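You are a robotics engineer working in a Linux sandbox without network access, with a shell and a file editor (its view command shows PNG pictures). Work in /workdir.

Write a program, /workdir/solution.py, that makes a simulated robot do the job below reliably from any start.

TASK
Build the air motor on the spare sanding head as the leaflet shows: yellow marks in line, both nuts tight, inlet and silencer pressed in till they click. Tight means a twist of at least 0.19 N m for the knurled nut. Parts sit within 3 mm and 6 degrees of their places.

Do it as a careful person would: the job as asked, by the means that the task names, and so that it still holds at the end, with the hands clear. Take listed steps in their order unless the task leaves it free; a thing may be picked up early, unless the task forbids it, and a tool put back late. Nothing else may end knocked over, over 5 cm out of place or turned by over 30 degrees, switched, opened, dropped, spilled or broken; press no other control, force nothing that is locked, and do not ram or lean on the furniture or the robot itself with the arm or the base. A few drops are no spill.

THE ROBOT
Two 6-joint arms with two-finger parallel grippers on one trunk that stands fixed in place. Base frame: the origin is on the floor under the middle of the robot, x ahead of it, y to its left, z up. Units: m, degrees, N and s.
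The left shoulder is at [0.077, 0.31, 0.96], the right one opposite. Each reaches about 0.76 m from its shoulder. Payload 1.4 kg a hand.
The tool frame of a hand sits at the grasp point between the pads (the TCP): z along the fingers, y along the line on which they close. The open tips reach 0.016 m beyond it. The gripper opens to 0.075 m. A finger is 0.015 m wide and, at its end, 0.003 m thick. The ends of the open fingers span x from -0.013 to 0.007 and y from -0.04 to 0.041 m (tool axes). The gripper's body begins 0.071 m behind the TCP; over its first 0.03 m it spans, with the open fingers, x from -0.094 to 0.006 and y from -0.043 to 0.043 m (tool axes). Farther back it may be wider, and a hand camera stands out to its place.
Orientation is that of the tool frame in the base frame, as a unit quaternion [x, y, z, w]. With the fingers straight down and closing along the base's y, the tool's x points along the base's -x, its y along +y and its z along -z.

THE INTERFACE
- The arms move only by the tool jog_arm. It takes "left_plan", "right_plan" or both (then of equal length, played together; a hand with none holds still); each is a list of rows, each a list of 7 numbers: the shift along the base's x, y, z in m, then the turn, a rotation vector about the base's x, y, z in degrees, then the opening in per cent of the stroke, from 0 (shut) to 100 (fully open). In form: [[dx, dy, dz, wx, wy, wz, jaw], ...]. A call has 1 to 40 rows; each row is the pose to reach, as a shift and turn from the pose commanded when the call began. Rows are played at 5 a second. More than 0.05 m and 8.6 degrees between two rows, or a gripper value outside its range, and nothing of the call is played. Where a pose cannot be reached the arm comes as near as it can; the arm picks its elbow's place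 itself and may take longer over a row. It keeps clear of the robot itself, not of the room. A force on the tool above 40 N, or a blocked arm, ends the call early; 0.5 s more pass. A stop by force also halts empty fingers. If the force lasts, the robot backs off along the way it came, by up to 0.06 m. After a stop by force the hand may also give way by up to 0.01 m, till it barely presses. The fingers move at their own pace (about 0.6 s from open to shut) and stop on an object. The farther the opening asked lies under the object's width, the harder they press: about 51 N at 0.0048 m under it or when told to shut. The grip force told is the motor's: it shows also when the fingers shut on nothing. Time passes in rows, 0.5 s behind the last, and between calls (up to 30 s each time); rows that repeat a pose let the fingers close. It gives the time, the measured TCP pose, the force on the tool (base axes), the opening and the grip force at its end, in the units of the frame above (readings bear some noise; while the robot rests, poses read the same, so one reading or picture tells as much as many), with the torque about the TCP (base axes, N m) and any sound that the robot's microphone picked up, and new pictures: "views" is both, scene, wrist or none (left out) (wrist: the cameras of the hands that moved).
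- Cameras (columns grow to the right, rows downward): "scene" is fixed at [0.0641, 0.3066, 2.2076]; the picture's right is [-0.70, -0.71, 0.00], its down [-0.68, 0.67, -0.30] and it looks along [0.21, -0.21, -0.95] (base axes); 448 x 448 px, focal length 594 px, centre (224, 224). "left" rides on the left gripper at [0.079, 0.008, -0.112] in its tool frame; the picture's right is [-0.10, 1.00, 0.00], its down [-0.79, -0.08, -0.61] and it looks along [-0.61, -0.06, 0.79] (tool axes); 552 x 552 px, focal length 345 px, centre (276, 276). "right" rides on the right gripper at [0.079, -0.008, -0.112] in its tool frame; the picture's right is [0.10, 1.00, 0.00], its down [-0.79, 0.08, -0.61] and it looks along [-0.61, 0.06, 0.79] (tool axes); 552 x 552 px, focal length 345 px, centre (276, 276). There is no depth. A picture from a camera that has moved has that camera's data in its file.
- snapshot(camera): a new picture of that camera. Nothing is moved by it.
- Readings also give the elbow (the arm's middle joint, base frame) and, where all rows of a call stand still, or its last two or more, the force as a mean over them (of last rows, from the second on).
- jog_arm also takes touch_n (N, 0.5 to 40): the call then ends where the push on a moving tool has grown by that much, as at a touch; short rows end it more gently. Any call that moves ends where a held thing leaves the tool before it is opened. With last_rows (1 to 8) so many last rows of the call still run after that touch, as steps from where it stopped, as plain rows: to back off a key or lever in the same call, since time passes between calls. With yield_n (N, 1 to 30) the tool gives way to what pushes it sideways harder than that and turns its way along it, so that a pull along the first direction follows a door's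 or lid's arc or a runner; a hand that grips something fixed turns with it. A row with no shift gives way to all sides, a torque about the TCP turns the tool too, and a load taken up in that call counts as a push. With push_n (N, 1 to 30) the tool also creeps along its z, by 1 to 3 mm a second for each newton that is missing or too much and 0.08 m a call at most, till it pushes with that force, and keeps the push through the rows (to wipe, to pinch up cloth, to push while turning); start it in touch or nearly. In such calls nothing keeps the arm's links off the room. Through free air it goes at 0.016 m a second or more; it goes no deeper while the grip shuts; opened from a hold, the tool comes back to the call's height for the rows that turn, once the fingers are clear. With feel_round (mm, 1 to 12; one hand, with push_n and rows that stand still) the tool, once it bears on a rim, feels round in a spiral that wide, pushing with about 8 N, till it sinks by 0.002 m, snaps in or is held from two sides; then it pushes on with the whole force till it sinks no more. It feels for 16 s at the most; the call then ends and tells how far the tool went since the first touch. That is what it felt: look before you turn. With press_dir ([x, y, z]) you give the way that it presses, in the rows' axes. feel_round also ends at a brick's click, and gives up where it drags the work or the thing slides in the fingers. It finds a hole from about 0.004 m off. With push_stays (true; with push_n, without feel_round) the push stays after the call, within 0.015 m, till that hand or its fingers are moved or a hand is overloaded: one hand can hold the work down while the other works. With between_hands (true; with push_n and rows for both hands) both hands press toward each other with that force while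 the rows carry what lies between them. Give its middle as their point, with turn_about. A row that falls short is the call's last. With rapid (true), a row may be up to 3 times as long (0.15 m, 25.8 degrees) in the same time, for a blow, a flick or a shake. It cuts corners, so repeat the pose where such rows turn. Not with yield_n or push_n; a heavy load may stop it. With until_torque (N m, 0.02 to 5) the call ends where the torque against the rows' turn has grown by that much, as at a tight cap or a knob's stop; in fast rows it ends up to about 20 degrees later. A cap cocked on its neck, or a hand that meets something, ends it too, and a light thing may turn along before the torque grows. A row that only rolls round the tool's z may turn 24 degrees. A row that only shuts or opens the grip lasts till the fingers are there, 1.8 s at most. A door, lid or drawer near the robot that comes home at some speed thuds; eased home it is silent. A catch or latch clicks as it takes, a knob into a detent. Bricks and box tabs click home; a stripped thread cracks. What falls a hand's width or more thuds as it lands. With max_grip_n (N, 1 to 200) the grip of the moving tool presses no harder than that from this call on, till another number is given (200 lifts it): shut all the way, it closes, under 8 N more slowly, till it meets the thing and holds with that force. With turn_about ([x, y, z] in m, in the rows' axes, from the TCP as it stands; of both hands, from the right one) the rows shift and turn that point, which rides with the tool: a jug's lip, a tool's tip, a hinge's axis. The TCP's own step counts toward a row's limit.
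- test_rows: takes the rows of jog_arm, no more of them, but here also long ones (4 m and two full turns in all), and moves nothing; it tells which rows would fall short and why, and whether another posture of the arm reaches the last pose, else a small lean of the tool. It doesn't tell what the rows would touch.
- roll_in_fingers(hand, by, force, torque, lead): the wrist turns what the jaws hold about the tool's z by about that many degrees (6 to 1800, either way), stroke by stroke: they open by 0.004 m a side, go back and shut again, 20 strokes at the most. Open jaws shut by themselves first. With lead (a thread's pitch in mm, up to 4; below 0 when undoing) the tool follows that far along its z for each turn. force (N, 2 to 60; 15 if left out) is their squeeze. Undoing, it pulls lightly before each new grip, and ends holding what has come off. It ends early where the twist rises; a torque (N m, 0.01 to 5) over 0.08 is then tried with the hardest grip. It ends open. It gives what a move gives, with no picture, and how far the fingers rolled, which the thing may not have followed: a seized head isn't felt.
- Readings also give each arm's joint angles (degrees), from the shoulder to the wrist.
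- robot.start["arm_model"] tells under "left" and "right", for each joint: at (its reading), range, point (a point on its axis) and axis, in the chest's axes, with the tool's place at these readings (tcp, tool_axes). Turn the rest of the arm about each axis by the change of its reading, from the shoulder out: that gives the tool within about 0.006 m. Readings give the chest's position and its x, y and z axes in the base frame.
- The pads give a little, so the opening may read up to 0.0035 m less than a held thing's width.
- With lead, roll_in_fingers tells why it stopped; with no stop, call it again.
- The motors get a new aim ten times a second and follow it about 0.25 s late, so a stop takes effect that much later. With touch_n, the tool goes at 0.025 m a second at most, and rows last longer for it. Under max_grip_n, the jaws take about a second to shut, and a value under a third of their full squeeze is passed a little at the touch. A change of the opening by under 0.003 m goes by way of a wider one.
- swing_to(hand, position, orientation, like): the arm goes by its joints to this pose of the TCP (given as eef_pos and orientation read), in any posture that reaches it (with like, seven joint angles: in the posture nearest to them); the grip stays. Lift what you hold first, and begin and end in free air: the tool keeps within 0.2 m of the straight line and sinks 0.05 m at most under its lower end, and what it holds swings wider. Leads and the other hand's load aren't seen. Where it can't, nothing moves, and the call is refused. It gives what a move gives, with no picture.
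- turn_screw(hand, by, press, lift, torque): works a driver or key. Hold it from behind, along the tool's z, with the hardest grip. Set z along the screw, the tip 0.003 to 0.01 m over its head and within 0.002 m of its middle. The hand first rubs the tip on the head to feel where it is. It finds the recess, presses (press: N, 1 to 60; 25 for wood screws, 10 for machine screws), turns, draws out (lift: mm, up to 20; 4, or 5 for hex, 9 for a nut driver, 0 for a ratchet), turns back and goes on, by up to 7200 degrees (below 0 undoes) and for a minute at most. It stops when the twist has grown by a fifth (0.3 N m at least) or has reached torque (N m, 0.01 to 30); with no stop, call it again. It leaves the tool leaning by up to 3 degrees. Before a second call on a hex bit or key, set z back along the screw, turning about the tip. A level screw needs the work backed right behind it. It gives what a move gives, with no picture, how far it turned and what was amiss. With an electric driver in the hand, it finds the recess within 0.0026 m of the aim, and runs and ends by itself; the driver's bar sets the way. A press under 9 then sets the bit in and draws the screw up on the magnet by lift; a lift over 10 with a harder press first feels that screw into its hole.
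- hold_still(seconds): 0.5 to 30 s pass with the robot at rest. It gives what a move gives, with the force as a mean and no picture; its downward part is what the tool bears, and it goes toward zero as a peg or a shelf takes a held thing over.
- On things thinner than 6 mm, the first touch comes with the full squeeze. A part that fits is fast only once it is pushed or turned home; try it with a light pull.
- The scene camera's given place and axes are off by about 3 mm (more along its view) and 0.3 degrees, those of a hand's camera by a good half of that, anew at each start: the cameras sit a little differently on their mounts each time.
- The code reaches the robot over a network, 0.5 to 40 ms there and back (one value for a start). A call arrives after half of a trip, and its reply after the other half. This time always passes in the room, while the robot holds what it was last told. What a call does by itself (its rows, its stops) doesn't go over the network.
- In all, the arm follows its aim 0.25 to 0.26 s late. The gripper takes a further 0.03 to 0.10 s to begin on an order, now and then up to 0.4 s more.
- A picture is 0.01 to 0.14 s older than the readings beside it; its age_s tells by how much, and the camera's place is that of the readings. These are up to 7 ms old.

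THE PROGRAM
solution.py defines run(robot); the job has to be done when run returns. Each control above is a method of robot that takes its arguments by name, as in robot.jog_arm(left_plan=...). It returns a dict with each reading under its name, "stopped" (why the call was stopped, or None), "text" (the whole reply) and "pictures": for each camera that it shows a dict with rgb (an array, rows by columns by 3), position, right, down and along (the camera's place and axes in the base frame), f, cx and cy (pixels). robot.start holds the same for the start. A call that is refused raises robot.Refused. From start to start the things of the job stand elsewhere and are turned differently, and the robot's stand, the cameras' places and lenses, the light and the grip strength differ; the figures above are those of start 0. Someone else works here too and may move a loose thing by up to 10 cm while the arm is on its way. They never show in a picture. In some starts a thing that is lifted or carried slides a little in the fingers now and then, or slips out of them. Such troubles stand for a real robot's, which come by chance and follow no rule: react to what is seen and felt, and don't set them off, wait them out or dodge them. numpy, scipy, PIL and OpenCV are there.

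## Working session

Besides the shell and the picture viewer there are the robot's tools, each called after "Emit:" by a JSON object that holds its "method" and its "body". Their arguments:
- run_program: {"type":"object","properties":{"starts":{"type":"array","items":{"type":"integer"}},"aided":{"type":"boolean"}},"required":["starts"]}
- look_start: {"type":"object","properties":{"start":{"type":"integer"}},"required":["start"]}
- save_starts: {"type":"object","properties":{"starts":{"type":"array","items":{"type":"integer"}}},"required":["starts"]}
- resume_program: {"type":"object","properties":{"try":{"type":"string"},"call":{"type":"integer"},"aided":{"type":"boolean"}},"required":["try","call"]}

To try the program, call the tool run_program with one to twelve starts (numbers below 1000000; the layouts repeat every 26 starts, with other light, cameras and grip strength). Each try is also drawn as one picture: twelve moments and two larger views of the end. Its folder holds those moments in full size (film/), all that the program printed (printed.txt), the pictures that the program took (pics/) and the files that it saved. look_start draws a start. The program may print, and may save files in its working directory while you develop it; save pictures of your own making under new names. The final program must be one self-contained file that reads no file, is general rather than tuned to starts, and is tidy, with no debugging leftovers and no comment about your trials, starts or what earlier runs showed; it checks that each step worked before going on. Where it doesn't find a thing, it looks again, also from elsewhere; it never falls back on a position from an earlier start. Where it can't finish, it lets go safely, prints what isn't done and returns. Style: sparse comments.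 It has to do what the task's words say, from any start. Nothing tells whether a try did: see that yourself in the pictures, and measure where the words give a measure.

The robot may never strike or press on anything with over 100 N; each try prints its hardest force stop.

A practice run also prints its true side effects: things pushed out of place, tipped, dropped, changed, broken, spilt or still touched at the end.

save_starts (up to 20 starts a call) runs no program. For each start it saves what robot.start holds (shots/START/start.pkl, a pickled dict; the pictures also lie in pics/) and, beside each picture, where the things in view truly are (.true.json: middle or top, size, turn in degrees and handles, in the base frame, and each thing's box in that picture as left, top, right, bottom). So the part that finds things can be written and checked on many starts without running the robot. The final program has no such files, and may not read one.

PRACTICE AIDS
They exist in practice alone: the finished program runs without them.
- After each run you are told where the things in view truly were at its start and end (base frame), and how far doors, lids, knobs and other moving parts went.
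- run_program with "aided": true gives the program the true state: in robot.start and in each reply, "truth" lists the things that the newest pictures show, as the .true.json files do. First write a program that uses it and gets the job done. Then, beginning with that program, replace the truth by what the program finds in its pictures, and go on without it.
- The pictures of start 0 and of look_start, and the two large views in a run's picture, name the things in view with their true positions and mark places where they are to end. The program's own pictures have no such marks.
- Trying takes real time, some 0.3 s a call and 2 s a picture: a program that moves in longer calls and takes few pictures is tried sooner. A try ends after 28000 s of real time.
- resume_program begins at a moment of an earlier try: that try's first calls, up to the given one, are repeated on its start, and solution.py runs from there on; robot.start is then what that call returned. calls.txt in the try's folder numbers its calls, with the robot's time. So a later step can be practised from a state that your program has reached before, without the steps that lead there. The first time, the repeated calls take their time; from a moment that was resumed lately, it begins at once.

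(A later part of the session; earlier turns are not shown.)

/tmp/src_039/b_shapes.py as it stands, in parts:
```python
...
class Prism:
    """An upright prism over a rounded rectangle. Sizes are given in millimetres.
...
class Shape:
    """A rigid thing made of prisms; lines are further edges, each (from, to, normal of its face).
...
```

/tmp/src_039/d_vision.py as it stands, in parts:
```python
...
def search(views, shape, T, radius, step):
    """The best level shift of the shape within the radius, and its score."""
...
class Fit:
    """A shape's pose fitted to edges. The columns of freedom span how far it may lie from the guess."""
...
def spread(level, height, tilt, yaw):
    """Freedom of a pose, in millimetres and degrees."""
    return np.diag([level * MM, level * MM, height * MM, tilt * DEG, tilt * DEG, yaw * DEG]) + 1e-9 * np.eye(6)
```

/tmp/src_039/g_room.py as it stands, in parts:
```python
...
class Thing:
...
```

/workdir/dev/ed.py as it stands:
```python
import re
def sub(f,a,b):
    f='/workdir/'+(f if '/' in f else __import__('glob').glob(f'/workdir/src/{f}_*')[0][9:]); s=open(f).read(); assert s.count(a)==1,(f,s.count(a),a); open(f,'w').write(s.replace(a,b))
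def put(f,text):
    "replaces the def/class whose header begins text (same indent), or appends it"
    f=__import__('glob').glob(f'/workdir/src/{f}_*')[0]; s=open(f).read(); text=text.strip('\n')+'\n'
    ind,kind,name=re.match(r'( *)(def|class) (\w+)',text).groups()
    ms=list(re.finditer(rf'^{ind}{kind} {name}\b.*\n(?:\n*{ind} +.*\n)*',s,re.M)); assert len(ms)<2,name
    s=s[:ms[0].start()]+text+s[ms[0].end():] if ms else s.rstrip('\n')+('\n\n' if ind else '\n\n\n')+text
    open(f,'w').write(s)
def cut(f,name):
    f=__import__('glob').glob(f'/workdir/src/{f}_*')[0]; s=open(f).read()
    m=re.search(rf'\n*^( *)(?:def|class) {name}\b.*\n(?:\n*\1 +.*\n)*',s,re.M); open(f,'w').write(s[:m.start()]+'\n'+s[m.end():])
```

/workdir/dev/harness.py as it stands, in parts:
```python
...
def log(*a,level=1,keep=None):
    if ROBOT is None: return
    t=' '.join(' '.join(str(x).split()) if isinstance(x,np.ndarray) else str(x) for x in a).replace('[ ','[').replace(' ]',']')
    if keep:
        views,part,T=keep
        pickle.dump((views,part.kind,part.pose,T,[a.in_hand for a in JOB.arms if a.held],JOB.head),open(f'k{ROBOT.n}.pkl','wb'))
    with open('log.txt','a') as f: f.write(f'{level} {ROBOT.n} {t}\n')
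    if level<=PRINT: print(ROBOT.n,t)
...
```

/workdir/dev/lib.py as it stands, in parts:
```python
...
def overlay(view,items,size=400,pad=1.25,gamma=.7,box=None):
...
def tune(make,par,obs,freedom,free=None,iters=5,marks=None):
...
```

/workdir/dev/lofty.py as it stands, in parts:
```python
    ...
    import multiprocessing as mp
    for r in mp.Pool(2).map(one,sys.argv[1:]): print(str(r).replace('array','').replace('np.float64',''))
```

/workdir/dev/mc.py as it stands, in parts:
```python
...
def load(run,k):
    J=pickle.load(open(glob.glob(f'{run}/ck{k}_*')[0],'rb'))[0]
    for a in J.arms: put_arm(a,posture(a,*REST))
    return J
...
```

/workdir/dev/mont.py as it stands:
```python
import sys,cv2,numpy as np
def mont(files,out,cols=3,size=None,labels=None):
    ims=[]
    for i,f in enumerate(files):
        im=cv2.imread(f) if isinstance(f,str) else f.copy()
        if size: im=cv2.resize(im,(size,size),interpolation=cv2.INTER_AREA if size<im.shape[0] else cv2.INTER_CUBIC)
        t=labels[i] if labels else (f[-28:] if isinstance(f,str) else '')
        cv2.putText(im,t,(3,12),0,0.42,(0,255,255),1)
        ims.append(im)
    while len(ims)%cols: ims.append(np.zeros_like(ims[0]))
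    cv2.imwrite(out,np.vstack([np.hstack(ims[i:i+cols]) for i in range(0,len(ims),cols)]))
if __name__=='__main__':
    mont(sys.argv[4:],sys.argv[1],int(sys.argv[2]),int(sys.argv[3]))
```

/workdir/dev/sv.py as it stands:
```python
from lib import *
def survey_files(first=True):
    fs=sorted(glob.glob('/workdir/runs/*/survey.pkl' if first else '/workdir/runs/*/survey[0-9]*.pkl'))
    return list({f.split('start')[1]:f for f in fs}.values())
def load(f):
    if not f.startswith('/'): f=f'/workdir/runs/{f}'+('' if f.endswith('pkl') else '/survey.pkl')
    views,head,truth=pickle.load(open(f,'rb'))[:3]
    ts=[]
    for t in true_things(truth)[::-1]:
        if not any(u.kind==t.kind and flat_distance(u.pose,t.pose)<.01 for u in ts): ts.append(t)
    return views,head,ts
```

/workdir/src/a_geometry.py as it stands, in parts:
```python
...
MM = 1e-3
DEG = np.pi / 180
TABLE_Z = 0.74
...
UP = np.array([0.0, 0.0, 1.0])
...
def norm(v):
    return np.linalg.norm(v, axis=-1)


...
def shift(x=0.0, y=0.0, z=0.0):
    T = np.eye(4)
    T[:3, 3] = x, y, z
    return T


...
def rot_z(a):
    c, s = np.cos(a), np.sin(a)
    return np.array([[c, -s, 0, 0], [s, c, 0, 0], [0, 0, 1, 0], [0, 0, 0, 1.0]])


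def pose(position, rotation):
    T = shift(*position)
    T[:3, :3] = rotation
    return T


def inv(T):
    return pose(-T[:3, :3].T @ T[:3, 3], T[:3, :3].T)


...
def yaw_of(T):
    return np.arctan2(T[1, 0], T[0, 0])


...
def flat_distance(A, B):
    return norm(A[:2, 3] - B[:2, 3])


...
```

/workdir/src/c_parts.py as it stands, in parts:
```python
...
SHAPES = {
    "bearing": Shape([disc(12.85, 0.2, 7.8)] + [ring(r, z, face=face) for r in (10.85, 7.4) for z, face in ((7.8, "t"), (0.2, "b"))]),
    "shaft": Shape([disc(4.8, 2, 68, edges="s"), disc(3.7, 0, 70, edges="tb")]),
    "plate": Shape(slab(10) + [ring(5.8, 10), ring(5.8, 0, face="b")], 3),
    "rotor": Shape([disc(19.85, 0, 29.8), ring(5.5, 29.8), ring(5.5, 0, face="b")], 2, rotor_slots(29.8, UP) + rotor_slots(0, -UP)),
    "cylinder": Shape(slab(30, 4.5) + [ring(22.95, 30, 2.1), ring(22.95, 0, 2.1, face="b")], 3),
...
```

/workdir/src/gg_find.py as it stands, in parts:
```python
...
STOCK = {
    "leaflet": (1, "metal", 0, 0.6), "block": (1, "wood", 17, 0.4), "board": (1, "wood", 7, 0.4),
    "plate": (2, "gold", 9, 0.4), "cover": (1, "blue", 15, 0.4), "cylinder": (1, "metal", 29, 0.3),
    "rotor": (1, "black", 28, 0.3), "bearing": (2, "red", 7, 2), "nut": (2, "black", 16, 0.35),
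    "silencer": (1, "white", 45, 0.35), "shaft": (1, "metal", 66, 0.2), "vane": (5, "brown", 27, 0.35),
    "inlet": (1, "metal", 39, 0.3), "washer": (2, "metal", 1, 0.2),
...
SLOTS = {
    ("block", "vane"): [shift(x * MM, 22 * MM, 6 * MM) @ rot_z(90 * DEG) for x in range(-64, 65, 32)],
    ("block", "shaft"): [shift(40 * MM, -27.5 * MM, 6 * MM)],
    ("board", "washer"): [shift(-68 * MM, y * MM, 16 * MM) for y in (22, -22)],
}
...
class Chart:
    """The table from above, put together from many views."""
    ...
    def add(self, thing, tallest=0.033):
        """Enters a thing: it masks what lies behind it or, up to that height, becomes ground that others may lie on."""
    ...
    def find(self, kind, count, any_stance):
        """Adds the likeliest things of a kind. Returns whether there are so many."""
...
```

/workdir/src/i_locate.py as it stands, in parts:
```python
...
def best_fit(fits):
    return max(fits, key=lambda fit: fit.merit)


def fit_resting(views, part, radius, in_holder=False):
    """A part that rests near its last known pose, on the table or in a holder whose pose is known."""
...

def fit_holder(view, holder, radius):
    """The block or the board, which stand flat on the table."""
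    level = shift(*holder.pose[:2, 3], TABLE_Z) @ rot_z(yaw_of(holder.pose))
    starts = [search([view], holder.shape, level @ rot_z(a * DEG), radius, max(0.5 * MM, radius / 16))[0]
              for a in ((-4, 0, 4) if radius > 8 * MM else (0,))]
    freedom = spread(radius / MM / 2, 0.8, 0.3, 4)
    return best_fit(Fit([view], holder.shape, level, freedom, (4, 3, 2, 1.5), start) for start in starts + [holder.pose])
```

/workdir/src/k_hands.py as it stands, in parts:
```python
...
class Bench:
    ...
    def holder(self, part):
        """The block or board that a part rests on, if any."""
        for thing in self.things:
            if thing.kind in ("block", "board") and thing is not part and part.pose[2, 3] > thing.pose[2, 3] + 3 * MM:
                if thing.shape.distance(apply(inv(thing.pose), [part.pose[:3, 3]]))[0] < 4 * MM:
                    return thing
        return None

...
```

```bash
cd /workdir/dev; ./st 050_start184 8 2 | cut -c1-200; ./st 050_start184 7 2 | head -14 | cut -c1-200; python3 vy.py 050; cat vy.py; cat refind.py | head -40; sed -n '1,60p' lib.py
```

```text
393 STEP 8 586 None
393 FETCH vane [.623 .279 .747] left 1.44 pitch 45
395 relocate vane [.6 -.6 0 0 0 0] .57 39
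397 relocate vane [-.1 .1 0 0 0 0] .41 37
397 pick miss [-.8 1.9 -2.6] [.1 .2 .2]
399 relocate vane [.1 0 0 0 0 0] .38 39
399 pick miss [-.4 -.3 -1.2] [.1 .3 .1]
400 width .0 23.7 46.4
402 Traceback (most recent call last):
366 STEP 7 523 None
366 FETCH vane [.598 .273 .745] left 1.44 pitch 45
368 relocate vane [1.9 -.3 .1 0 .1 0] .52 41
370 relocate vane [.5 -.3 0 0 0 0] .6 37
370 pick miss [.1 .1 -3.] [.2 .1 0]
372 relocate vane [.2 -.1 0 0 0 0] .41 39
372 pick miss [-.2 -.3 -.4] [.1 -.1 -.1]
373 width 9.3 22.8 31.1
378 held [-.8 -.6 1.4 1. -1.6 -.4] .73 96
378 mate [1.1 1.2 .2 .1 -.2 .9] .53 343
378 engage [.4 2.1 -8.9 1.2 1.4 1.6] .6
382 held [.2 -.4 2. .2 -3.2 -.2] .73 43
382 mate [-.4 .2 -.1 .2 0 .2] .64 295
382 engage [.9 -1.3 13. .7 2.1 .2] 1.7
184 0.3/0.1 z-1.1 t0 | -0.6/0.1 z-0.8 t0 | -0.1/-0.1 z0.8 t0 | 0.3/0.1 z0.7 t0
185 -0.3/0.2 z1.3 t0 | 0.2/0.2 z1.2 t0 | 0.8/0.3 z1.0 t1 | 0.8/-0.1 z0.7 t1 | 0.1/0.2 z0.3 t0
from lib import *
import re
for d in sorted(glob.glob(f'/workdir/runs/{sys.argv[1]}_start*')):
    tr={}
    with open(d+'/truth.pkl','rb') as f:
        try:
            while 1: n,t=pickle.load(f); tr[n]=t
        except EOFError: pass
    L=open(d+'/log.txt').read().split('\n'); out=[]
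    for i,l in enumerate(L):
        if 'relocate' in l: last=l
        if 'pick miss' in l: pm=l
        if ' width ' in l and 'vane' in last:
            n=int(last.split()[1]); views,kind,P,T,_,_=pickle.load(open(f'{d}/k{n}.pkl','rb'))
            c=[t for t in tr.get(n,[]) if t[0]=='vane']
            if not c: continue
            t=min(c,key=lambda t:np.hypot(*(np.array(t[1][:2])-T[:2,3])))
            out.append(f"{((yaw_of(T)/DEG-t[3]+90)%180-90):.1f}/{pm.split('[')[-1][:-1].split()[-1]} z{(T[2,3]-t[2][0])/MM:.1f} t{tilt_of(T)/DEG:.0f}")
    print(d[-3:],' | '.join(out))
from sv import *
for f in sys.argv[2:]:
    views,head,truth,things=pickle.load(open('/workdir/runs/'+f+'.pkl','rb'))
    kind=sys.argv[1]; order=list(STOCK)
    C=Chart(views)
    for t in things:
        if t.built or t.kind=='head' or order.index(t.kind)<order.index(kind): C.add(t)
    t0=time.time(); C.find(kind,STOCK[kind][0]-sum(t.kind==kind for t in C.things),not os.environ.get("USUAL"))
    print(f,round(time.time()-t0),[(float(round(m,2)),t.middle.round(3).tolist(),toppled(t.pose),"E"*bool(on_edge(kind,t.pose)),round(yaw_of(t.pose)/DEG),t in C.things) for i,(m,t) in enumerate(C.all) if i<4 or t in C.things])
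import os
os.environ['OPENBLAS_NUM_THREADS']='1'
import sys,glob,pickle,time,json
sys.path.insert(0,'/workdir/dev')
from mont import mont
if os.path.exists('/workdir/view/a.png') and not os.environ.get('BG'): os.remove('/workdir/view/a.png')
for _f in sorted(glob.glob('/workdir/src/*.py')): exec(compile(open(_f).read(),_f,'exec'))
np.set_printoptions(suppress=True,linewidth=200)
def campose(p): return pose(p['position'],Rotation.from_matrix(np.c_[p['right'],p['down'],p['along']]).as_matrix())
def overlay(view,items,size=400,pad=1.25,gamma=.7,box=None):
    px=[view.edges(s,T)[1] for s,T in items]; a=px[0] if len(px[0]) else view.project(items[0][1][None,:3,3])
    c=(a.max(0)+a.min(0))/2; r=max((a.max(0)-a.min(0)).max()/2*pad,14)
    if box is not None: c,r=np.array(box[:2],float),box[2]
    k=size/(2*r); M=np.array([[-k,0,size/2+k*c[0]],[0,-k,size/2+k*c[1]]])
    im=cv2.warpAffine((255*(view.rgb[...,::-1]/255.)**gamma).astype('u1'),M,(size,size),flags=cv2.INTER_CUBIC)
    for a,col in zip(px,[(0,0,255),(0,255,255),(255,0,255),(255,255,0)]*9):
        for u in a: cv2.circle(im,tuple(np.round((M@np.r_[u,1])*16).astype(int)),14,col,-1,cv2.LINE_AA,4)
    return im
def tune(make,par,obs,freedom,free=None,iters=5,marks=None):
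    "fit shape parameters; obs: list of [views,T]"
    par=dict(par); keys=free or list(par)
    for it in range(iters):
        sh=make(**par); A=np.eye(len(keys))*2; b=np.zeros(len(keys)); reach=max(1.5,4-it)
        alt=[make(**{**par,k:par[k]+1e-5}) for k in keys]; sup=[]
        for n,o in enumerate(obs):
            f=Fit(o[0],sh,o[1],freedom,start=o[2] if len(o)>2 else None,reaches=(reach,reach),marks=marks[n] if marks else None); o[2:]=[f.pose]; T=f.pose; sup.append(f.support)
            rows=[]
            for v in o[0]:
                local,px,nr=v.edges(sh,T)
                if len(local)<5: continue
                e,w=v.find_edges(px,nr,reach); w=w/(1+(e/(reach/3))**2)
                PJ=np.einsum('ni,nij->nj',nr,pixel_jacobian(v,apply(T,local),T[:3,3])); cols=[]
                for s2 in alt:
                    l2=s2.edges(apply(inv(T),v.camera[:3,3]))[0]
                    from scipy.spatial import cKDTree
                    d,i=cKDTree(l2).query(local); dl=(l2[i]-local)*(d<1e-6)[:,None]/1e-5
                    cols.append((PJ[:,:3]*(dl@T[:3,:3].T)).sum(1))
                rows.append(np.column_stack([PJ@freedom*(0 if marks else 1),*cols,e,w]))
            if not rows: continue
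            R=np.vstack(rows); J=R[:,:-2]; H=J.T@(R[:,-1:]*J); g=J.T@(R[:,-1]*R[:,-2]); S=H[6:,:6]@np.linalg.inv(H[:6,:6]+np.eye(6))
            A+=H[6:,6:]-S@H[:6,6:]; b+=g[6:]
        d=np.clip(np.linalg.solve(A,b)*1.3,-2,2)
        for k,x in zip(keys,d): par[k]=round(par[k]+x,3)+1.1e-4
    print({k:round(float(v),2) for k,v in par.items()},'support',np.round(np.percentile(sup,[0,50]),2))
    return par
class FakeRobot:
    def __init__(s,reply): s.start=reply
    def snapshot(s,camera): return {'pictures':{camera:s.pic}}
def logview(a,e):
    a.note(e['reply']); a.command,a.sag=e['command'],e['sag']; a.robot.pic=e['p']; v=a.view(); v.tag=e['tag']; return v
U=np.r_[[MM]*3,[DEG]*3]
def surveys(): return {int(d.split('start')[1]):d for d in sorted(glob.glob('/workdir/runs/01[0-3]_start*')) if os.path.exists(d+'/log.pkl')}
def loadlog(d): return [e for e in pickle.load(open(d+'/log.pkl','rb')) if e['h']!='scene']
NAMES={'ball bearing':'bearing','motor shaft':'shaft','end plate':'plate','rotor':'rotor','motor cylinder':'cylinder','vane':'vane','motor cover':'cover','washer':'washer','knurled nut':'nut','air inlet':'inlet','silencer':'silencer','vane block':'block','parts board':'board'}
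def truths(log):
    out={}
    for e in log:
        for t in e.get('truth') or []:
            if t['name'] in NAMES: out[(t['name'],*t['centre'])]=(NAMES[t['name']],shift(*t['centre'][:2],t['foot_top_z'][0])@rot_z((t['yaw']+90)*DEG))
    return list(out.values())
```

```bash
cd /workdir/dev; cat > bz.py <<'E'
"bz.py RUNDIR..: apparent height of the holder in the views taken before picks"
from lib import *
def free_fit(view,holder,radius,zs,sz=4,st=0.6):
    level = shift(*holder.pose[:2, 3], TABLE_Z) @ rot_z(yaw_of(holder.pose))
    starts=[search([view],holder.shape,shift(z=z*MM)@level,radius,max(0.5*MM,radius/16))[0] for z in zs]
    return [Fit([view],holder.shape,level,spread(radius/MM/2,sz,st,4),(4,3,2,1.5),s) for s in starts]
if __name__=='__main__':
  for r in sys.argv[1:]:
   for d in sorted(glob.glob(f'/workdir/runs/{r}*')):
    L=open(d+'/log.txt').read().split('\n'); print(d[-12:])
    for l in L:
        if ' STEP ' in l: step=int(l.split()[3])
        if 'relocate vane' in l:
            n=int(l.split()[1]); views,kind,P,T,_,_=pickle.load(open(f'{d}/k{n}.pkl','rb')); v=views[0]
            B=[T2 for s,T2 in v.screens if abs(s.reach-SHAPES['block'].reach)<1e-6]
            if not B: continue
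            v.screens=[s for s in v.screens if abs(s[0].reach-SHAPES['block'].reach)>1e-6]
            h=Thing('block',B[0]); f0=fit_holder(v,h,4*MM); fs=free_fit(v,h,14*MM,(-8,-4,0,4))
            print(' ',step,n,f'now z{(f0.pose[2,3]-TABLE_Z)/MM:.1f} s{f0.support:.2f} m{f0.merit:.0f} |',' '.join(f'z{(f.pose[2,3]-TABLE_Z)/MM:.1f} s{f.support:.2f} m{f.merit:.0f},' for f in fs),((best_fit(fs).pose@inv(B[0])@T-T)[:3,3]/MM).round(1))
E
python3 bz.py 050_start184 048_start181
```

```text
050_start184Traceback (most recent call last):
  File "/workdir/dev/bz.py", line 15, in <module>
    B=[T2 for s,T2 in v.screens if abs(s.reach-SHAPES['block'].reach)<1e-6]
                                       ^^^^^^^
AttributeError: 'Hulls' object has no attribute 'reach'
```

```bash
cd /workdir/dev; sed -i "s/abs(s.reach-/abs(getattr(s,'reach',0)-/; s/abs(s\[0\].reach-/abs(getattr(s[0],'reach',0)-/" bz.py; python3 bz.py 050_start184 048_start181
```

```text
050_start184
  5 313 now z-0.7 s0.55 m28 | z-10.8 s0.56 m28, z-1.4 s0.76 m67, z-1.2 s0.63 m44, z3.1 s0.49 m16, [ 3.2 -0.5 -2. ]
  5 315 now z-1.0 s0.57 m24 | z-8.3 s0.47 m10, z-1.7 s0.59 m26, z-1.1 s0.57 m25, z4.3 s0.43 m4, [-1.2 -0.3 -1.5]
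  6 341 now z0.7 s0.66 m43 | z-7.4 s0.43 m3, z-1.7 s0.86 m77, z0.5 s0.70 m51, z0.8 s0.64 m42, [-2.4  0.3 -1.3]
  6 343 now z-0.7 s0.59 m27 | z-8.2 s0.48 m12, z-3.7 s0.42 m3, z-1.3 s0.64 m36, z3.9 s0.42 m2, [ 4.5 -1.6 -2.2]
  6 345 now z-0.7 s0.60 m30 | z-8.1 s0.50 m15, z-5.9 s0.48 m10, z-1.1 s0.58 m26, z3.7 s0.43 m3, [-0.3  0.1 -0.5]
  7 368 now z-0.7 s0.57 m22 | z-10.1 s0.42 m0, z-1.4 s0.85 m58, z-1.4 s0.84 m56, z3.2 s0.47 m9, [-1.6  0.9 -1.3]
  7 370 now z0.7 s0.44 m5 | z-8.5 s0.53 m16, z-4.1 s0.45 m6, z-1.1 s0.54 m18, z4.5 s0.51 m14, [ 4.7 -1.2 -2.3]
  7 372 now z0.8 s0.45 m6 | z-8.3 s0.51 m13, z-3.9 s0.47 m9, z0.1 s0.48 m10, z4.3 s0.50 m12, [ 0.5 -0.2 -9. ]
  8 395 now z1.3 s0.70 m30 | z-8.8 s0.39 m-3, z-1.6 s0.84 m44, z-1.6 s0.84 m44, z2.1 s0.50 m10, [ 3.7 -2.8 -3. ]
  8 397 now z0.8 s0.50 m11 | z-8.0 s0.52 m12, z-0.8 s0.33 m-8, z-0.8 s0.63 m27, z4.6 s0.52 m14, [ 1.  -2.1 -2.3]
  8 399 now z0.8 s0.53 m15 | z-7.9 s0.52 m13, z-3.9 s0.49 m10, z-1.4 s0.77 m41, z4.3 s0.44 m4, [ 5.9 -1.3 -2.8]
048_start181
  5 195 now z1.5 s0.60 m34 | z-7.6 s0.54 m25, z-4.8 s0.45 m9, z2.1 s0.79 m70, z4.4 s0.65 m45, [-3.6 -1.3  2.2]
  5 197 now z1.8 s0.45 m6 | z-9.5 s0.36 m-8, z-3.7 s0.52 m18, z0.4 s0.39 m-2, z3.1 s0.63 m32, [ 1.3 -0.7  1.9]
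  5 199 now z2.7 s0.57 m19 | z-7.4 s0.26 m-23, z-3.9 s0.50 m14, z1.0 s0.47 m9, z2.9 s0.61 m29, [ 0.6 -0.1  1.4]
  6 222 now z1.3 s0.61 m39 | z-7.9 s0.55 m24, z-4.2 s0.46 m12, z1.8 s0.79 m72, z4.0 s0.63 m45, [-1.2 -0.4 -1.3]
  6 224 now z2.7 s0.65 m33 | z-9.2 s0.40 m-3, z-3.8 s0.55 m26, z0.5 s0.43 m4, z3.1 s0.51 m16, [ 8.4  4.1 -4.7]
  6 226 now z2.7 s0.62 m27 | z-9.2 s0.29 m-22, z-3.9 s0.51 m17, z-0.1 s0.38 m-3, z2.9 s0.58 m25, [ 2.9 -0.1  0.5]
  7 249 now z0.7 s0.60 m28 | z-7.8 s0.61 m25, z-4.6 s0.45 m7, z1.9 s0.87 m68, z4.3 s0.72 m47, [ 1.8 -0.6 -1. ]
  7 251 now z2.5 s0.60 m24 | z-8.9 s0.37 m-8, z-3.9 s0.50 m16, z-0.1 s0.45 m7, z2.8 s0.58 m24, [-3.   1.   1.4]
  7 253 now z2.4 s0.60 m24 | z-8.5 s0.33 m-14, z-4.0 s0.53 m19, z-0.2 s0.42 m3, z2.6 s0.56 m22, [-1.8  0.5 -0. ]
  8 275 now z0.5 s0.64 m27 | z-8.4 s0.60 m22, z-3.6 s0.52 m13, z1.3 s0.90 m55, z3.9 s0.70 m33, [-1.4 -1.4 -1.8]
  8 277 now z1.5 s0.57 m18 | z-6.2 s0.32 m-10, z-4.3 s0.54 m16, z1.9 s0.81 m46, z3.2 s0.52 m13, [-4.   1.3  1. ]
  8 279 now z1.4 s0.57 m19 | z-7.0 s0.33 m-10, z-4.5 s0.55 m17, z1.8 s0.76 m41, z3.4 s0.49 m9, [-5.2 -0.7 -0. ]
  9 323 now z0.3 s0.65 m21 | z-8.5 s0.53 m10, z-4.5 s0.39 m-1, z1.3 s0.83 m33, z4.4 s0.63 m18, [-7.4 -1.3 -0.7]
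  9 325 now z1.4 s0.54 m13 | z-8.3 s0.36 m-6, z-4.5 s0.56 m17, z-0.5 s0.40 m0, z3.4 s0.53 m13, [11.9  4.  -4.5]
  9 327 now z1.4 s0.57 m17 | z-6.4 s0.35 m-6, z-4.3 s0.51 m12, z1.5 s0.59 m20, z3.3 s0.53 m13, [-2.3 -1.   0.2]
```

```bash
cd /workdir/dev; cat > bz2.py <<'E'
from lib import *
def cases(runs,kinds=('vane',)):
    out=[]
    for r in runs:
      for d in sorted(glob.glob(f'/workdir/runs/{r}*')):
        for l in open(d+'/log.txt').read().split('\n'):
            if ' FETCH ' in l or 'DETOUR' in l: k=0
            if ' relocate ' in l and l.split()[3] in kinds:
                n=int(l.split()[1]); views,kind,P,T,_,_=pickle.load(open(f'{d}/k{n}.pkl','rb')); v=views[0]; k+=1
                for hk in ('block','board'):
                    B=[T2 for s,T2 in v.screens if abs(getattr(s,'reach',0)-SHAPES[hk].reach)<1e-6 and norm((T2-T)[:2,3])<.1]
                    if not B: continue
                    v.screens=[s for s in v.screens if abs(getattr(s[0],'reach',0)-SHAPES[hk].reach)>1e-6]
                    out.append((d[-12:],n,k,v,Thing(hk,B[0]),Thing(kind,T)))
    return out
def variant(view,holder,radius,zs,reaches,sz=2.5,st=0.5,rs=None):
    level = shift(*holder.pose[:2, 3], TABLE_Z) @ rot_z(yaw_of(holder.pose)); rs=rs or radius
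    starts=[search([view],holder.shape,shift(z=z*MM)@level,rs,max(0.5*MM,rs/16))[0] for z in zs]+[holder.pose]
    return best_fit(Fit([view],holder.shape,level,spread(7,sz,st,4),reaches,s) for s in starts)
if __name__=='__main__':
    C=cases(['050','048_start18'])
    V={'now':lambda v,h,r:fit_holder(v,h,r),
       'z3':lambda v,h,r:variant(v,h,r,(-4,0,4),(4,3,2,1.5)),
       'z5':lambda v,h,r:variant(v,h,r,(-4,-2,0,2,4),(4,3,2,1.5)),
       'z3w':lambda v,h,r:variant(v,h,r,(-3,0,3),(12,9,6,4,3,2,1.5)),
       'z5w':lambda v,h,r:variant(v,h,r,(-4,-2,0,2,4),(12,9,6,4,3,2,1.5)),
       'z5ww':lambda v,h,r:variant(v,h,r,(-4,-2,0,2,4),(20,14,9,6,4,3,2,1.5)),
       'z5w10':lambda v,h,r:variant(v,h,r,(-4,-2,0,2,4),(12,9,6,4,3,2,1.5),rs=12*MM)}
    R={}
    for name,f in V.items():
        t0=time.process_time(); R[name]=[f(v,h,14*MM if k==1 else 4*MM) for _,n,k,v,h,p in C]; print(name,round((time.process_time()-t0)/len(C),2),end='; ')
    print(); K=np.array([c[2] for c in C])
    best=[best_fit([R[n][i] for n in R]) for i in range(len(C))]
    for name in R:
        e=np.array([norm(((f.pose-b.pose)@inv(c[4].pose)@c[5].pose)[:3,3])/MM for f,b,c in zip(R[name],best,C)]); s=np.array([f.support for f in R[name]])
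        print(name,[(round(s[m].mean(),2),np.percentile(e[m],[50,90,100]).round(1)) for m in (K==1,K>1)])
    ims=[overlay(c[3],[(c[4].shape,b.pose),(c[5].shape,c[5].pose)],500,box=(276,130,150)) for c,b in zip(C,best) if c[0].endswith('184') and c[1] in (395,399,372)]
    cv2.imwrite('/workdir/view/a.png',np.hstack(ims))
E
python3 bz2.py | sed 's/np.float64//g'; grep -n '"block"' ../src/c_parts.py; sed -n '/^SLOTS/,/^}/p' ../src/c_parts.py ../src/gg_find.py | head
```

```text
now 0.05; z3 0.07; z5 0.11; z3w 0.11; z5w 0.17; z5ww 0.19; z5w10 0.19; 
now [((0.64), array([3.6, 5.9, 6.3])), ((0.59), array([2.2, 5.6, 6.9]))]
z3 [((0.79), array([0. , 0.5, 7.1])), ((0.68), array([0.3, 3.5, 8.8]))]
z5 [((0.8), array([0. , 0.5, 7.1])), ((0.71), array([0.2, 2.1, 4.3]))]
z3w [((0.78), array([0. , 6.5, 7.7])), ((0.72), array([0. , 0.5, 3.7]))]
z5w [((0.78), array([0. , 6.5, 7.7])), ((0.73), array([0. , 0.6, 3.8]))]
z5ww [((0.77), array([0. , 6.5, 7.7])), ((0.73), array([0. , 1. , 3.8]))]
z5w10 [((0.78), array([0. , 6.5, 7.7])), ((0.73), array([0. , 0.9, 3.7]))]
45:    "block": Shape([Prism(85, 27.5, 0.1, 0, 18, 0, 22.5), Prism(85, 22.5, 0.1, 0, 28, 0, -27.5)], 5),
SLOTS = {
    ("block", "vane"): [shift(x * MM, 22 * MM, 6 * MM) @ rot_z(90 * DEG) for x in range(-64, 65, 32)],
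    ("block", "shaft"): [shift(40 * MM, -27.5 * MM, 6 * MM)],
    ("board", "washer"): [shift(-68 * MM, y * MM, 16 * MM) for y in (22, -22)],
}
```

View /workdir/view/a.png

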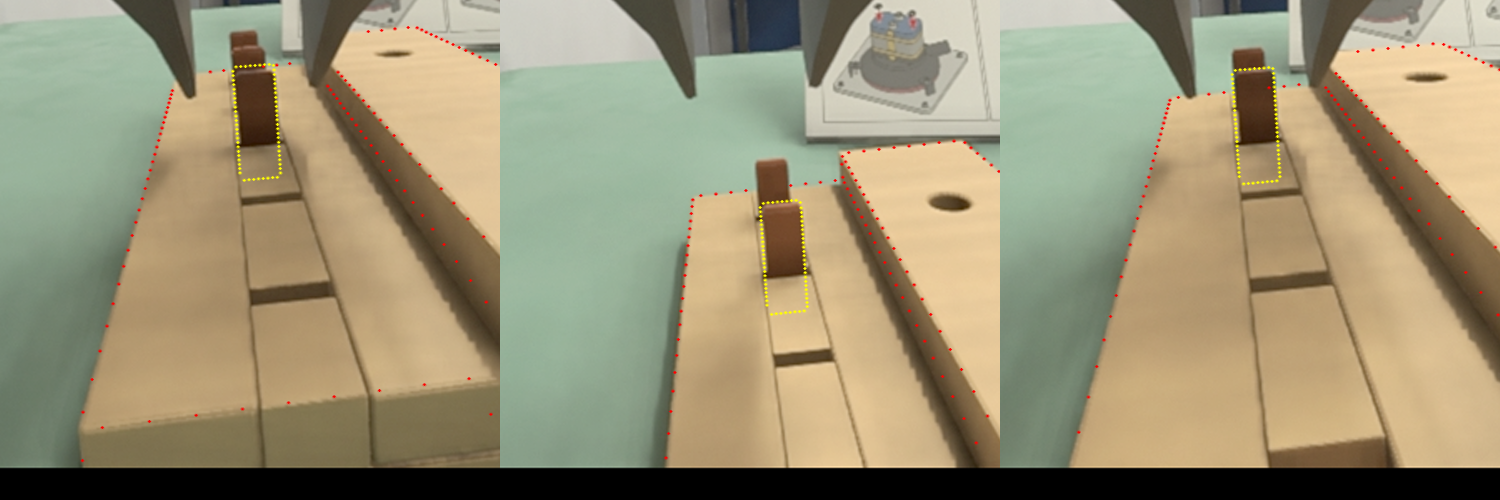

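```bash
cd /workdir; sed -n '1,125p' src/b_shapes.py; sed -n '1,22p;36,50p' src/c_parts.py
```

```text
# ---------------------------------------------------------------- shapes

class Prism:
    """An upright prism over a rounded rectangle. Sizes are given in millimetres.

    edges names what a camera can follow: the top rim (t), the bottom rim (b), the sides (s).
    """

    def __init__(self, half_x, half_y, radius, z0, z1, x=0, y=0, yaw=0, edges="tbs", solid=True):
        self.core = np.array([half_x - radius, half_y - radius]) * MM
        self.radius, self.z0, self.z1 = radius * MM, z0 * MM, z1 * MM
        self.frame = shift(x * MM, y * MM) @ rot_z(yaw * DEG)
        self.into = inv(self.frame)
        self.edges, self.solid = edges, solid

    def flat_gap(self, local):
        d = np.abs(local[..., :2]) - self.core
        return norm(np.maximum(d, 0)) + np.minimum(d.max(-1), 0) - self.radius

    def distance(self, points):
        local = apply(self.into, points)
        flat = self.flat_gap(local)
        high = np.maximum(self.z0 - local[:, 2], local[:, 2] - self.z1)
        return np.hypot(np.maximum(flat, 0), np.maximum(high, 0)) + np.minimum(np.maximum(flat, high), 0)

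    def hides(self, eye, points, grow):
        start = apply(self.into, points)
        ray = apply(self.into, eye) - start
        rise = np.where(np.abs(ray[:, 2]) < 1e-9, 1e-9, ray[:, 2])
        ends = (np.array([[self.z0 - grow], [self.z1 + grow]]) - start[:, 2]) / rise
        near, far = np.maximum(ends.min(0), 0), np.minimum(ends.max(0), 1)
        speed = np.maximum(norm(ray[:, :2]), 1e-9)
        closest = -(start[:, :2] * ray[:, :2]).sum(1) / speed ** 2
        spread = np.linspace(-1, 1, 11)[:, None] * norm(self.core) / speed if self.core.any() else np.zeros((1, 1))
        steps = np.clip(closest + spread, near, far)
        return (near < far) & (self.flat_gap(start + steps[..., None] * ray).min(0) < grow)

    def outline(self, spacing):
        """Points round the prism with their outward normals."""
        points, normals = [], []
        for k, corner in enumerate(self.core * [[1, 1], [-1, 1], [-1, -1], [1, -1]]):
            count = max(int(self.radius * np.pi / 2 / spacing), 4 if self.radius > 1.5 * MM else 0)
            for a in (k + (np.arange(count) + 0.5) / max(count, 1)) * np.pi / 2:
                normals.append([np.cos(a), np.sin(a), 0])
                points.append(np.r_[corner, 0] + self.radius * np.array(normals[-1]))
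            a, length = (k + 1) * np.pi / 2, 2 * self.core[k % 2]
            normal, count = np.array([np.cos(a), np.sin(a), 0]), int(length / spacing)
            for t in (np.arange(count) + 0.5) / max(count, 1) * length:
                normals.append(normal)
                points.append(np.r_[corner, 0] + self.radius * normal + t * np.cross(UP, normal))
        return apply(self.frame, points), np.array(normals) @ self.frame[:3, :3].T

    def contour(self, eye, spacing):
        """Points on the two upright lines that bound the prism as seen from the eye."""
        eye = apply(self.into, eye)[:2]
        corners = self.core * [[1, 1], [-1, 1], [-1, -1], [1, -1]]
        rays = corners - eye
        if self.flat_gap(eye) < 2 * MM:
            return np.zeros((0, 3))
        bearing = np.arctan2(rays[:, 1], rays[:, 0])
        spread = np.arcsin(self.radius / norm(rays))
        count = max(2, int((self.z1 - self.z0) / spacing))
        heights = self.z0 + (np.arange(count) + 0.8) / (count + 0.6) * (self.z1 - self.z0)
        points = []
        for way in (1, -1):
            k = np.argmax(way * wrap(bearing - bearing[0]) + spread)
            a = bearing[k] + way * (spread[k] + np.pi / 2)
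            points += [[*(corners[k] + self.radius * np.array([np.cos(a), np.sin(a)])), z] for z in heights]
        return apply(self.frame, points)


def disc(radius, z0, z1, x=0, y=0, edges="tbs"):
    return Prism(radius, radius, radius, z0, z1, x, y, edges=edges)


def ring(radius, z, x=0, y=0, face="t"):
    return Prism(radius, radius, radius, z, z, x, y, edges=face, solid=False)


class Shape:
    """A rigid thing made of prisms; lines are further edges, each (from, to, normal of its face).

    With a tint, a direction in colour space, only the outline counts, where that tint falls off outward.
    """

    def __init__(self, prisms, spacing=2.0, lines=(), tint=None):
        self.prisms, self.spacing, self.tint = prisms, spacing * MM, tint
        self.solids = [p for p in prisms if p.solid]
        rows = [np.zeros((0, 12))]
        for p in prisms:
            for name, z, cap in (("t", p.z1, UP), ("b", p.z0, -UP)):
                if name in p.edges:
                    points, normals = p.outline(self.spacing)
                    caps = np.tile(cap, (len(points), 1))
                    rows.append(np.hstack([points + z * UP, np.cross(UP, normals), caps, normals if p.solid else caps]))
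        for a, b, normal in lines:
            a, b = np.array(a) * MM, np.array(b) * MM
            count = max(2, int(norm(b - a) / self.spacing))
            rows.append([np.r_[a + (b - a) * (i + 0.5) / count, unit(b - a), normal, normal] for i in range(count)])
        self.rims = np.vstack(rows)
        self.centre = self.rims[:, :3].mean(0) if len(self.rims) else np.zeros(3)
        self.height = max((p.z1 for p in self.solids), default=0)
        self.reach = max((norm(p.frame[:2, 3]) + norm(p.core) + p.radius for p in self.solids), default=0)

    def distance(self, points):
        return np.min([p.distance(points) for p in self.solids], axis=0)

    def hides(self, eye, points, grow):
        hidden = np.zeros(len(points), bool)
        for p in self.solids:
            hidden |= p.hides(eye, points, grow)
        return hidden

    def edges(self, eye):
        """Points and tangents of the edges that can be seen from the eye, in the shape's frame."""
        towards = unit(eye - self.rims[:, :3])
        cap, side = (towards * self.rims[:, 6:9]).sum(1), (towards * self.rims[:, 9:]).sum(1)
        facing = np.maximum(cap, side) > 0.08
        if self.tint is not None and self.solids:
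            facing &= cap * side < 0
        sides = np.vstack([np.zeros((0, 3))] + [p.contour(eye, self.spacing) for p in self.prisms if "s" in p.edges])
        points = np.vstack([self.rims[facing, :3], sides])
        tangents = np.vstack([self.rims[facing, 3:6], np.tile(UP, (len(sides), 1))])
        seen = ~self.hides(eye, points, -0.15 * MM)
        return points[seen], tangents[seen]
# ---------------------------------------------------------------- the things on the table

SEAT, STUD_TOP, STUD_Y, RIB = 70, 151, 36, 8
SCREWS = np.array([[86 * x, 86 * y, 16.3] for x, y in ((1, 1), (1, -1), (-1, -1), (-1, 1))]
                  + [[84 * np.cos(a * DEG), 84 * np.sin(a * DEG), 40.3] for a in (0, 120, 240)]) * MM
BROWN = np.array([1.0, -1.4, 0.4], np.float32)


def slab(height, hole=4.7):
    holes = [ring(hole, z, 0, y, face) for y in (STUD_Y, -STUD_Y) for z, face in ((height, "t"), (0, "b"))]
    return [Prism(28.8, 46.8, 14.3, 0.1, height - 0.1)] + holes


def rotor_slots(z, normal):
    lines = []
    for k in range(5):
        a, b, c, d = apply(rot_z(72 * k * DEG), [[19.5, 1.9, z], [8.8, 1.9, z], [8.8, -1.9, z], [19.5, -1.9, z]])
        lines += [(a, b, normal), (b, c, normal), (c, d, normal)]
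    return lines


STUDS = Shape([p for y in (STUD_Y, -STUD_Y) for p in (disc(3.95, SEAT, STUD_TOP - 2, 0, y, "s"), ring(2.6, STUD_TOP, 0, y))])
    "cylinder": Shape(slab(30, 4.5) + [ring(22.95, 30, 2.1), ring(22.95, 0, 2.1, face="b")], 3),
    "vane": Shape([Prism(5.3, 1.45, 0.3, 0, 29.8)], 1.2, tint=BROWN),
    "cover": Shape(slab(16, 4.9) + [disc(8.2, 16, 26.5, 16), disc(8.2, 16, 26.5, -16),
                                    ring(4.3, 26.6, 16), ring(4.3, 26.6, -16)], 3),
    "washer": Shape([disc(8.5, 0, 1.8, edges="t"), ring(4.5, 1.8), ring(4.5, 0, face="b")], 1.5),
    "nut": Shape([disc(12.1, 5, 18), disc(8, 0, 5, edges="b"), ring(4.2, 18)]),
    "inlet": Shape([disc(3.8, 0.2, 10, edges="bs"), disc(7.4, 10, 26), disc(5.9, 26, 32, edges="ts"), disc(5.7, 36.5, 39, edges="s"),
                    disc(4, 32, 44, edges="t"), ring(2.65, 44)], 1.5),
    "silencer": Shape([disc(3.7, 0.3, 10, edges="bs"), disc(7.9, 10, 15), disc(7.9, 15, 46, edges="ts"), disc(6, 46, 48, edges="t")], 1.5),
    "block": Shape([Prism(85, 27.5, 0.1, 0, 18, 0, 22.5), Prism(85, 22.5, 0.1, 0, 28, 0, -27.5)], 5),
    "board": Shape([Prism(62.5, 45, 0.1, 0, 8, -37.5), Prism(37.5, 45, 0.1, 0, 21, 62.5)]
                   + [p for y in (22, -22) for p in (Prism(22, 4, 0.1, 8, 8 + RIB, -68, y, edges="t"), ring(5, 21, 62, y))], 5),
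    "leaflet": Shape([Prism(151, 210, 0.1, -1, 0, 151, edges="t")], 10),
}
LEAFLET_LEAN = shift(-0.073, 0, 0.003) @ rot_y(-61 * DEG)
```

```bash
cd /workdir/dev; cat > bz3.py <<'E'
from bz2 import *
C=cases(['050','048','044_start13'])
def make(w=2.3,y0=15.5,y1=28.5,L=85,top=18,seam=True):
    lines=[((x+d,y0+1,top),(x+d,y1-1,top),UP) for x in range(-64,65,32) for d in (-w,w)]
    if seam: lines+=[((-83,y,top),(83,y,top),UP) for y in (y0,y1)]
    return Shape([Prism(L, 27.5, 0.1, 0, top, 0, 22.5), Prism(L, 22.5, 0.1, 0, 28, 0, -27.5)], 5.01,lines)
obs=[]
for _,n,k,v,h,p in C:
    if k==1:
        f=best_fit([variant(v,h,14*MM,(-4,-2,0,2,4),r) for r in ((4,3,2,1.5),(12,9,6,4,3,2,1.5))])
        if f.support>.75: obs.append([[v],f.pose])
print(len(obs))
par=tune(make,dict(w=2.3,y0=15.5,y1=28.5,L=85.1,top=18),obs,spread(2,1,.4,1),iters=6)
sh=make(**par)
cv2.imwrite('/workdir/view/a.png',np.hstack([overlay(o[0][0],[(sh,o[2])],500,box=(276,110,120)) for o in (obs[2],obs[13],obs[-2])]))
E
python3 bz3.py | sed 's/np.float64//g'
```

```text
47
{'w': 1.98, 'y0': 15.49, 'y1': 28.8, 'L': 85.26, 'top': 17.34} support [0.58 0.78]
```

View /workdir/view/a.png

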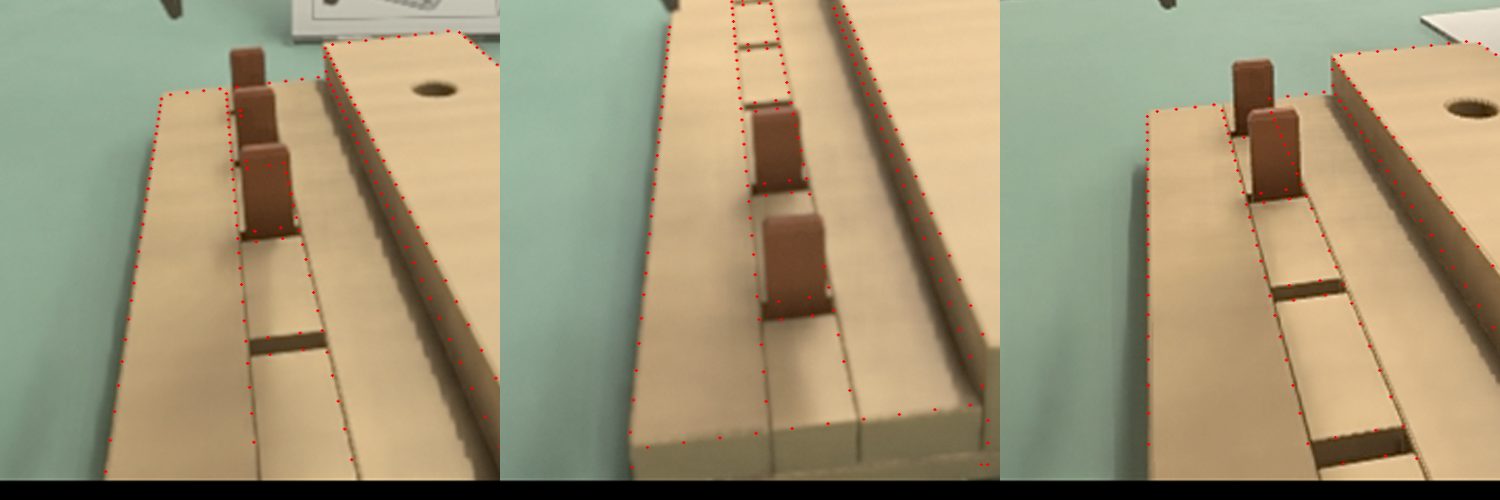

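```bash
cd /workdir/dev; cat > /tmp/e2.py <<'E'
from ed import *
sub('c','''Prism(85, 22.5, 0.1, 0, 28, 0, -27.5)], 5),''','''Prism(85, 22.5, 0.1, 0, 28, 0, -27.5)], 5,
                   [((x + d, y, 18), (x + d, y + 5.5, 18), UP) for x in range(-64, 65, 32) for d in (-2, 2) for y in (16.5, 22)]),''')
E
cat > bz5.py <<'E'
from sv import *
out=[]
for f in sorted(glob.glob('/workdir/runs/04[48]_*/sv*.pkl')+glob.glob('/workdir/runs/04[48]_*/surv*.pkl'))[::2][:16]:
    views,head,truth,things=pickle.load(open(f,'rb')); order=list(STOCK); C=Chart(views)
    for t in things:
        if t.built or t.kind=='head' or order.index(t.kind)<order.index('block'): C.add(t)
    C.find('block',1,False); out.append([float(round(m,2)) for m,t in C.all[:2]])
print(out)
E
python3 bz5.py; python3 - < /tmp/e2.py; python3 bz5.py
cat > bz4.py <<'E'
from bz2 import *
C=cases(['050','048_start18','044_start13'])
def var2(view,holder,radius,zs,Rs,xs=(),sz=2.5,st=.5):
    level = shift(*holder.pose[:2, 3], TABLE_Z) @ rot_z(yaw_of(holder.pose)); fr=spread(7,sz,st,4)
    starts=[search([view],holder.shape,shift(z=z*MM)@level,radius,max(0.5*MM,radius/16))[0] for z in zs]+[holder.pose]
    f=best_fit(Fit([view],holder.shape,level,fr,r,s) for s in starts for r in Rs)
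    return best_fit([f]+[Fit([view],holder.shape,level,fr,r,f.pose@shift(x*MM)) for x in xs for r in Rs])
A,W=(4,3,2,1.5),(12,9,6,4,3,2,1.5)
V={'now':lambda v,h,r:fit_holder(v,h,r),
   'z5':lambda v,h,r:var2(v,h,r,(-4,-2,0,2,4),[A]),
   'z5AW':lambda v,h,r:var2(v,h,r,(-4,-2,0,2,4),[A,W]),
   'z5AWx':lambda v,h,r:var2(v,h,r,(-4,-2,0,2,4),[A,W],(-8,-4,4,8)),
   'z9AWx':lambda v,h,r:var2(v,h,14*MM,range(-6,7,1),[A,W],(-8,-4,4,8))}
R={}
for name,f in V.items():
    t0=time.process_time(); R[name]=[]
    for _,n,k,v,h,p in C:
        R[name].append(f(v,h if k==1 else Thing(h.kind,R[name][-1].pose),14*MM if k==1 else 4*MM))
    print(name,round((time.process_time()-t0)/len(C),2),end='; ')
print(len(C)); K=np.array([c[2] for c in C])
best=[best_fit([R[n][i] for n in R if n!='now']) for i in range(len(C))]
for name in R:
    e=np.array([norm(((f.pose-b.pose)@inv(c[4].pose)@c[5].pose)[:3,3])/MM for f,b,c in zip(R[name],best,C)]); s=np.array([f.support for f in R[name]])
    j=np.array([norm(((R[name][i].pose-R[name][i-1].pose)@inv(C[i][4].pose)@C[i][5].pose)[:3,3])/MM for i in range(len(C)) if K[i]>1])
    print(name,[(round(s[m].mean(),2),round(s[m].min(),2),np.percentile(e[m],[50,90,100]).round(1)) for m in (K==1,K>1)],'jump',np.percentile(j,[50,90,100]).round(1),'z',np.percentile([(f.pose[2,3]-TABLE_Z)/MM for f in R[name]],[0,10,90,100]).round(1))
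E
python3 bz4.py | sed 's/np.float64//g'
```

```text
[[0.93, 0.58], [0.83, 0.54], [1.04, 0.67], [1.03, 0.65], [1.02, 0.59], [0.94, 0.6], [1.07, 0.66], [0.99, 0.69], [1.06, 0.66], [1.1, 0.68], [1.09, 0.69], [1.02, 0.67], [1.01, 0.63], [1.02, 0.65], [0.91, 0.63], [1.04, 0.62]]
[[0.96, 0.55], [0.83, 0.47], [1.07, 0.6], [1.08, 0.59], [0.99, 0.52], [0.88, 0.54], [1.06, 0.6], [1.06, 0.63], [1.11, 0.61], [1.1, 0.61], [1.11, 0.6], [1.05, 0.57], [1.06, 0.57], [1.06, 0.59], [0.93, 0.56], [1.07, 0.57]]
now 0.06; z5 0.11; z5AW 0.24; z5AWx 0.37; z9AWx 0.76; 140
now [((0.62), (0.47), array([0.7, 4.3, 8.2])), ((0.6), (0.35), array([0.5, 2.2, 4.1]))] jump [0.6 1.8 5.1] z [-1.5 -0.5  1.5  2.7]
z5 [((0.76), (0.59), array([0. , 0.2, 4. ])), ((0.7), (0.55), array([0. , 0.5, 7. ]))] jump [0.7 1.9 4.5] z [-1.7 -0.6  2.   4.3]
z5AW [((0.77), (0.59), array([0. , 0.1, 6.9])), ((0.71), (0.54), array([0. , 0.1, 3.6]))] jump [0.6 1.9 7.3] z [-1.7 -0.5  1.9  4.3]
z5AWx [((0.77), (0.59), array([0. , 0.1, 6.9])), ((0.71), (0.54), array([0. , 0.1, 3.6]))] jump [0.8 1.9 7.3] z [-1.7 -0.5  1.9  4.3]
z9AWx [((0.77), (0.59), array([0., 0., 0.])), ((0.71), (0.54), array([0. , 0.1, 3.7]))] jump [0.7 2.2 7.4] z [-1.7 -0.5  2.   4.3]
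```

```bash
cd /workdir/dev; cat > /tmp/e3.py <<'E'
from ed import *
put('i','''def fit_holder(view, holder, radius):
    """The block or the board, which stand flat on the table."""
    level = shift(*holder.pose[:2, 3], TABLE_Z) @ rot_z(yaw_of(holder.pose))
    guesses = [shift(z=z * MM) @ level for z in (-4, -2, -1, 0, 1, 2, 4)] + [level @ rot_z(a * DEG) for a in (-4, 4) if radius > 8 * MM]
    starts = [search([view], holder.shape, T, radius, max(0.5 * MM, radius / 16))[0] for T in guesses] + [holder.pose]
    return best_fit(Fit([view], holder.shape, level, spread(radius / MM / 2, 2.5, 0.5, 4), reaches, start)
                    for start in starts for reaches in ((4, 3, 2, 1.5), (12, 9, 6, 4, 3, 2, 1.5)))
''')
E
python3 - < /tmp/e3.py; cat > bz4.py <<'E'
from bz2 import *
for kinds in (('vane',),('shaft',),('washer',)):
  C=cases(['050','048','044'],kinds); J=[]; ims=[]; S=[]
  for d,n,k,v,h,p in C:
    f=fit_holder(v,h if k==1 else Thing(h.kind,g.pose),14*MM if k==1 else 4*MM)
    q=Thing(p.kind,f.pose@inv(h.pose)@p.pose)
    if (h.kind,p.kind) in SLOTS: q.pose[:3,3]=min((f.pose@s for s in SLOTS[h.kind,p.kind]),key=lambda T:flat_distance(T,q.pose))[:3,3]
    v.screens=v.screens+[(h.shape,f.pose)]; r=fit_resting([v],q,4*MM,True); S.append((f.support,r.support,norm((r.pose-q.pose)[:3,3])/MM,norm((r.pose-p.pose)[:3,3])/MM))
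    if k>1:
        j=((f.pose-g.pose)@inv(h.pose)@p.pose)[:3,3]/MM; J.append(norm(j))
        if norm(j)>3.5: print(d,n,k,j.round(1),round(g.support,2),round(f.support,2),g.count,f.count)
    g=f
  print(kinds,len(C),np.percentile(J,[50,90,100]).round(1),np.percentile(S,[0,10,50,90,100],axis=0).round(2).T.tolist())
E
python3 bz4.py
```

```text
048_start168 267 2 [ 4.6 -2.2 -2.6] 0.69 0.67 128 114
048_start180 286 2 [ 4.7 -1.8 -5.3] 0.72 0.81 160 138
044_start140 260 2 [ 3.4 -1.4 -4.1] 0.68 0.66 143 120
044_start141 200 2 [ 3.8 -1.8 -3.3] 0.69 0.72 125 105
('vane',) 255 [0.7 1.6 7.3] [[0.55, 0.64, 0.74, 0.82, 0.88], [0.41, 0.56, 0.82, 0.95, 1.0], [0.13, 0.45, 1.08, 2.07, 4.86], [0.04, 0.45, 1.15, 3.59, 11.78]]
044_start133 94 2 [ 2.9 -2.6 -1.9] 0.73 0.63 80 133
044_start136 131 2 [ 3.2 -0.4 -3.8] 0.61 0.6 86 109
044_start136 133 3 [-2.2  0.7  2.6] 0.6 0.62 109 106
044_start140 93 2 [-1.8 -1.8  4.2] 0.63 0.6 118 104
044_start155 97 3 [ 3.3 -0.4 -1.8] 0.61 0.74 133 138
('shaft',) 52 [1.4 3.7 5. ] [[0.54, 0.57, 0.64, 0.73, 0.77], [0.77, 0.79, 0.87, 0.93, 0.98], [0.18, 0.34, 0.65, 1.32, 1.9], [0.06, 0.21, 1.27, 5.2, 10.8]]
('washer',) 92 [0.6 1.2 1.7] [[0.68, 0.77, 0.84, 0.88, 0.93], [0.66, 0.79, 0.94, 1.0, 1.0], [0.03, 0.12, 0.28, 0.49, 1.31], [0.01, 0.02, 0.12, 0.38, 0.82]]
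```

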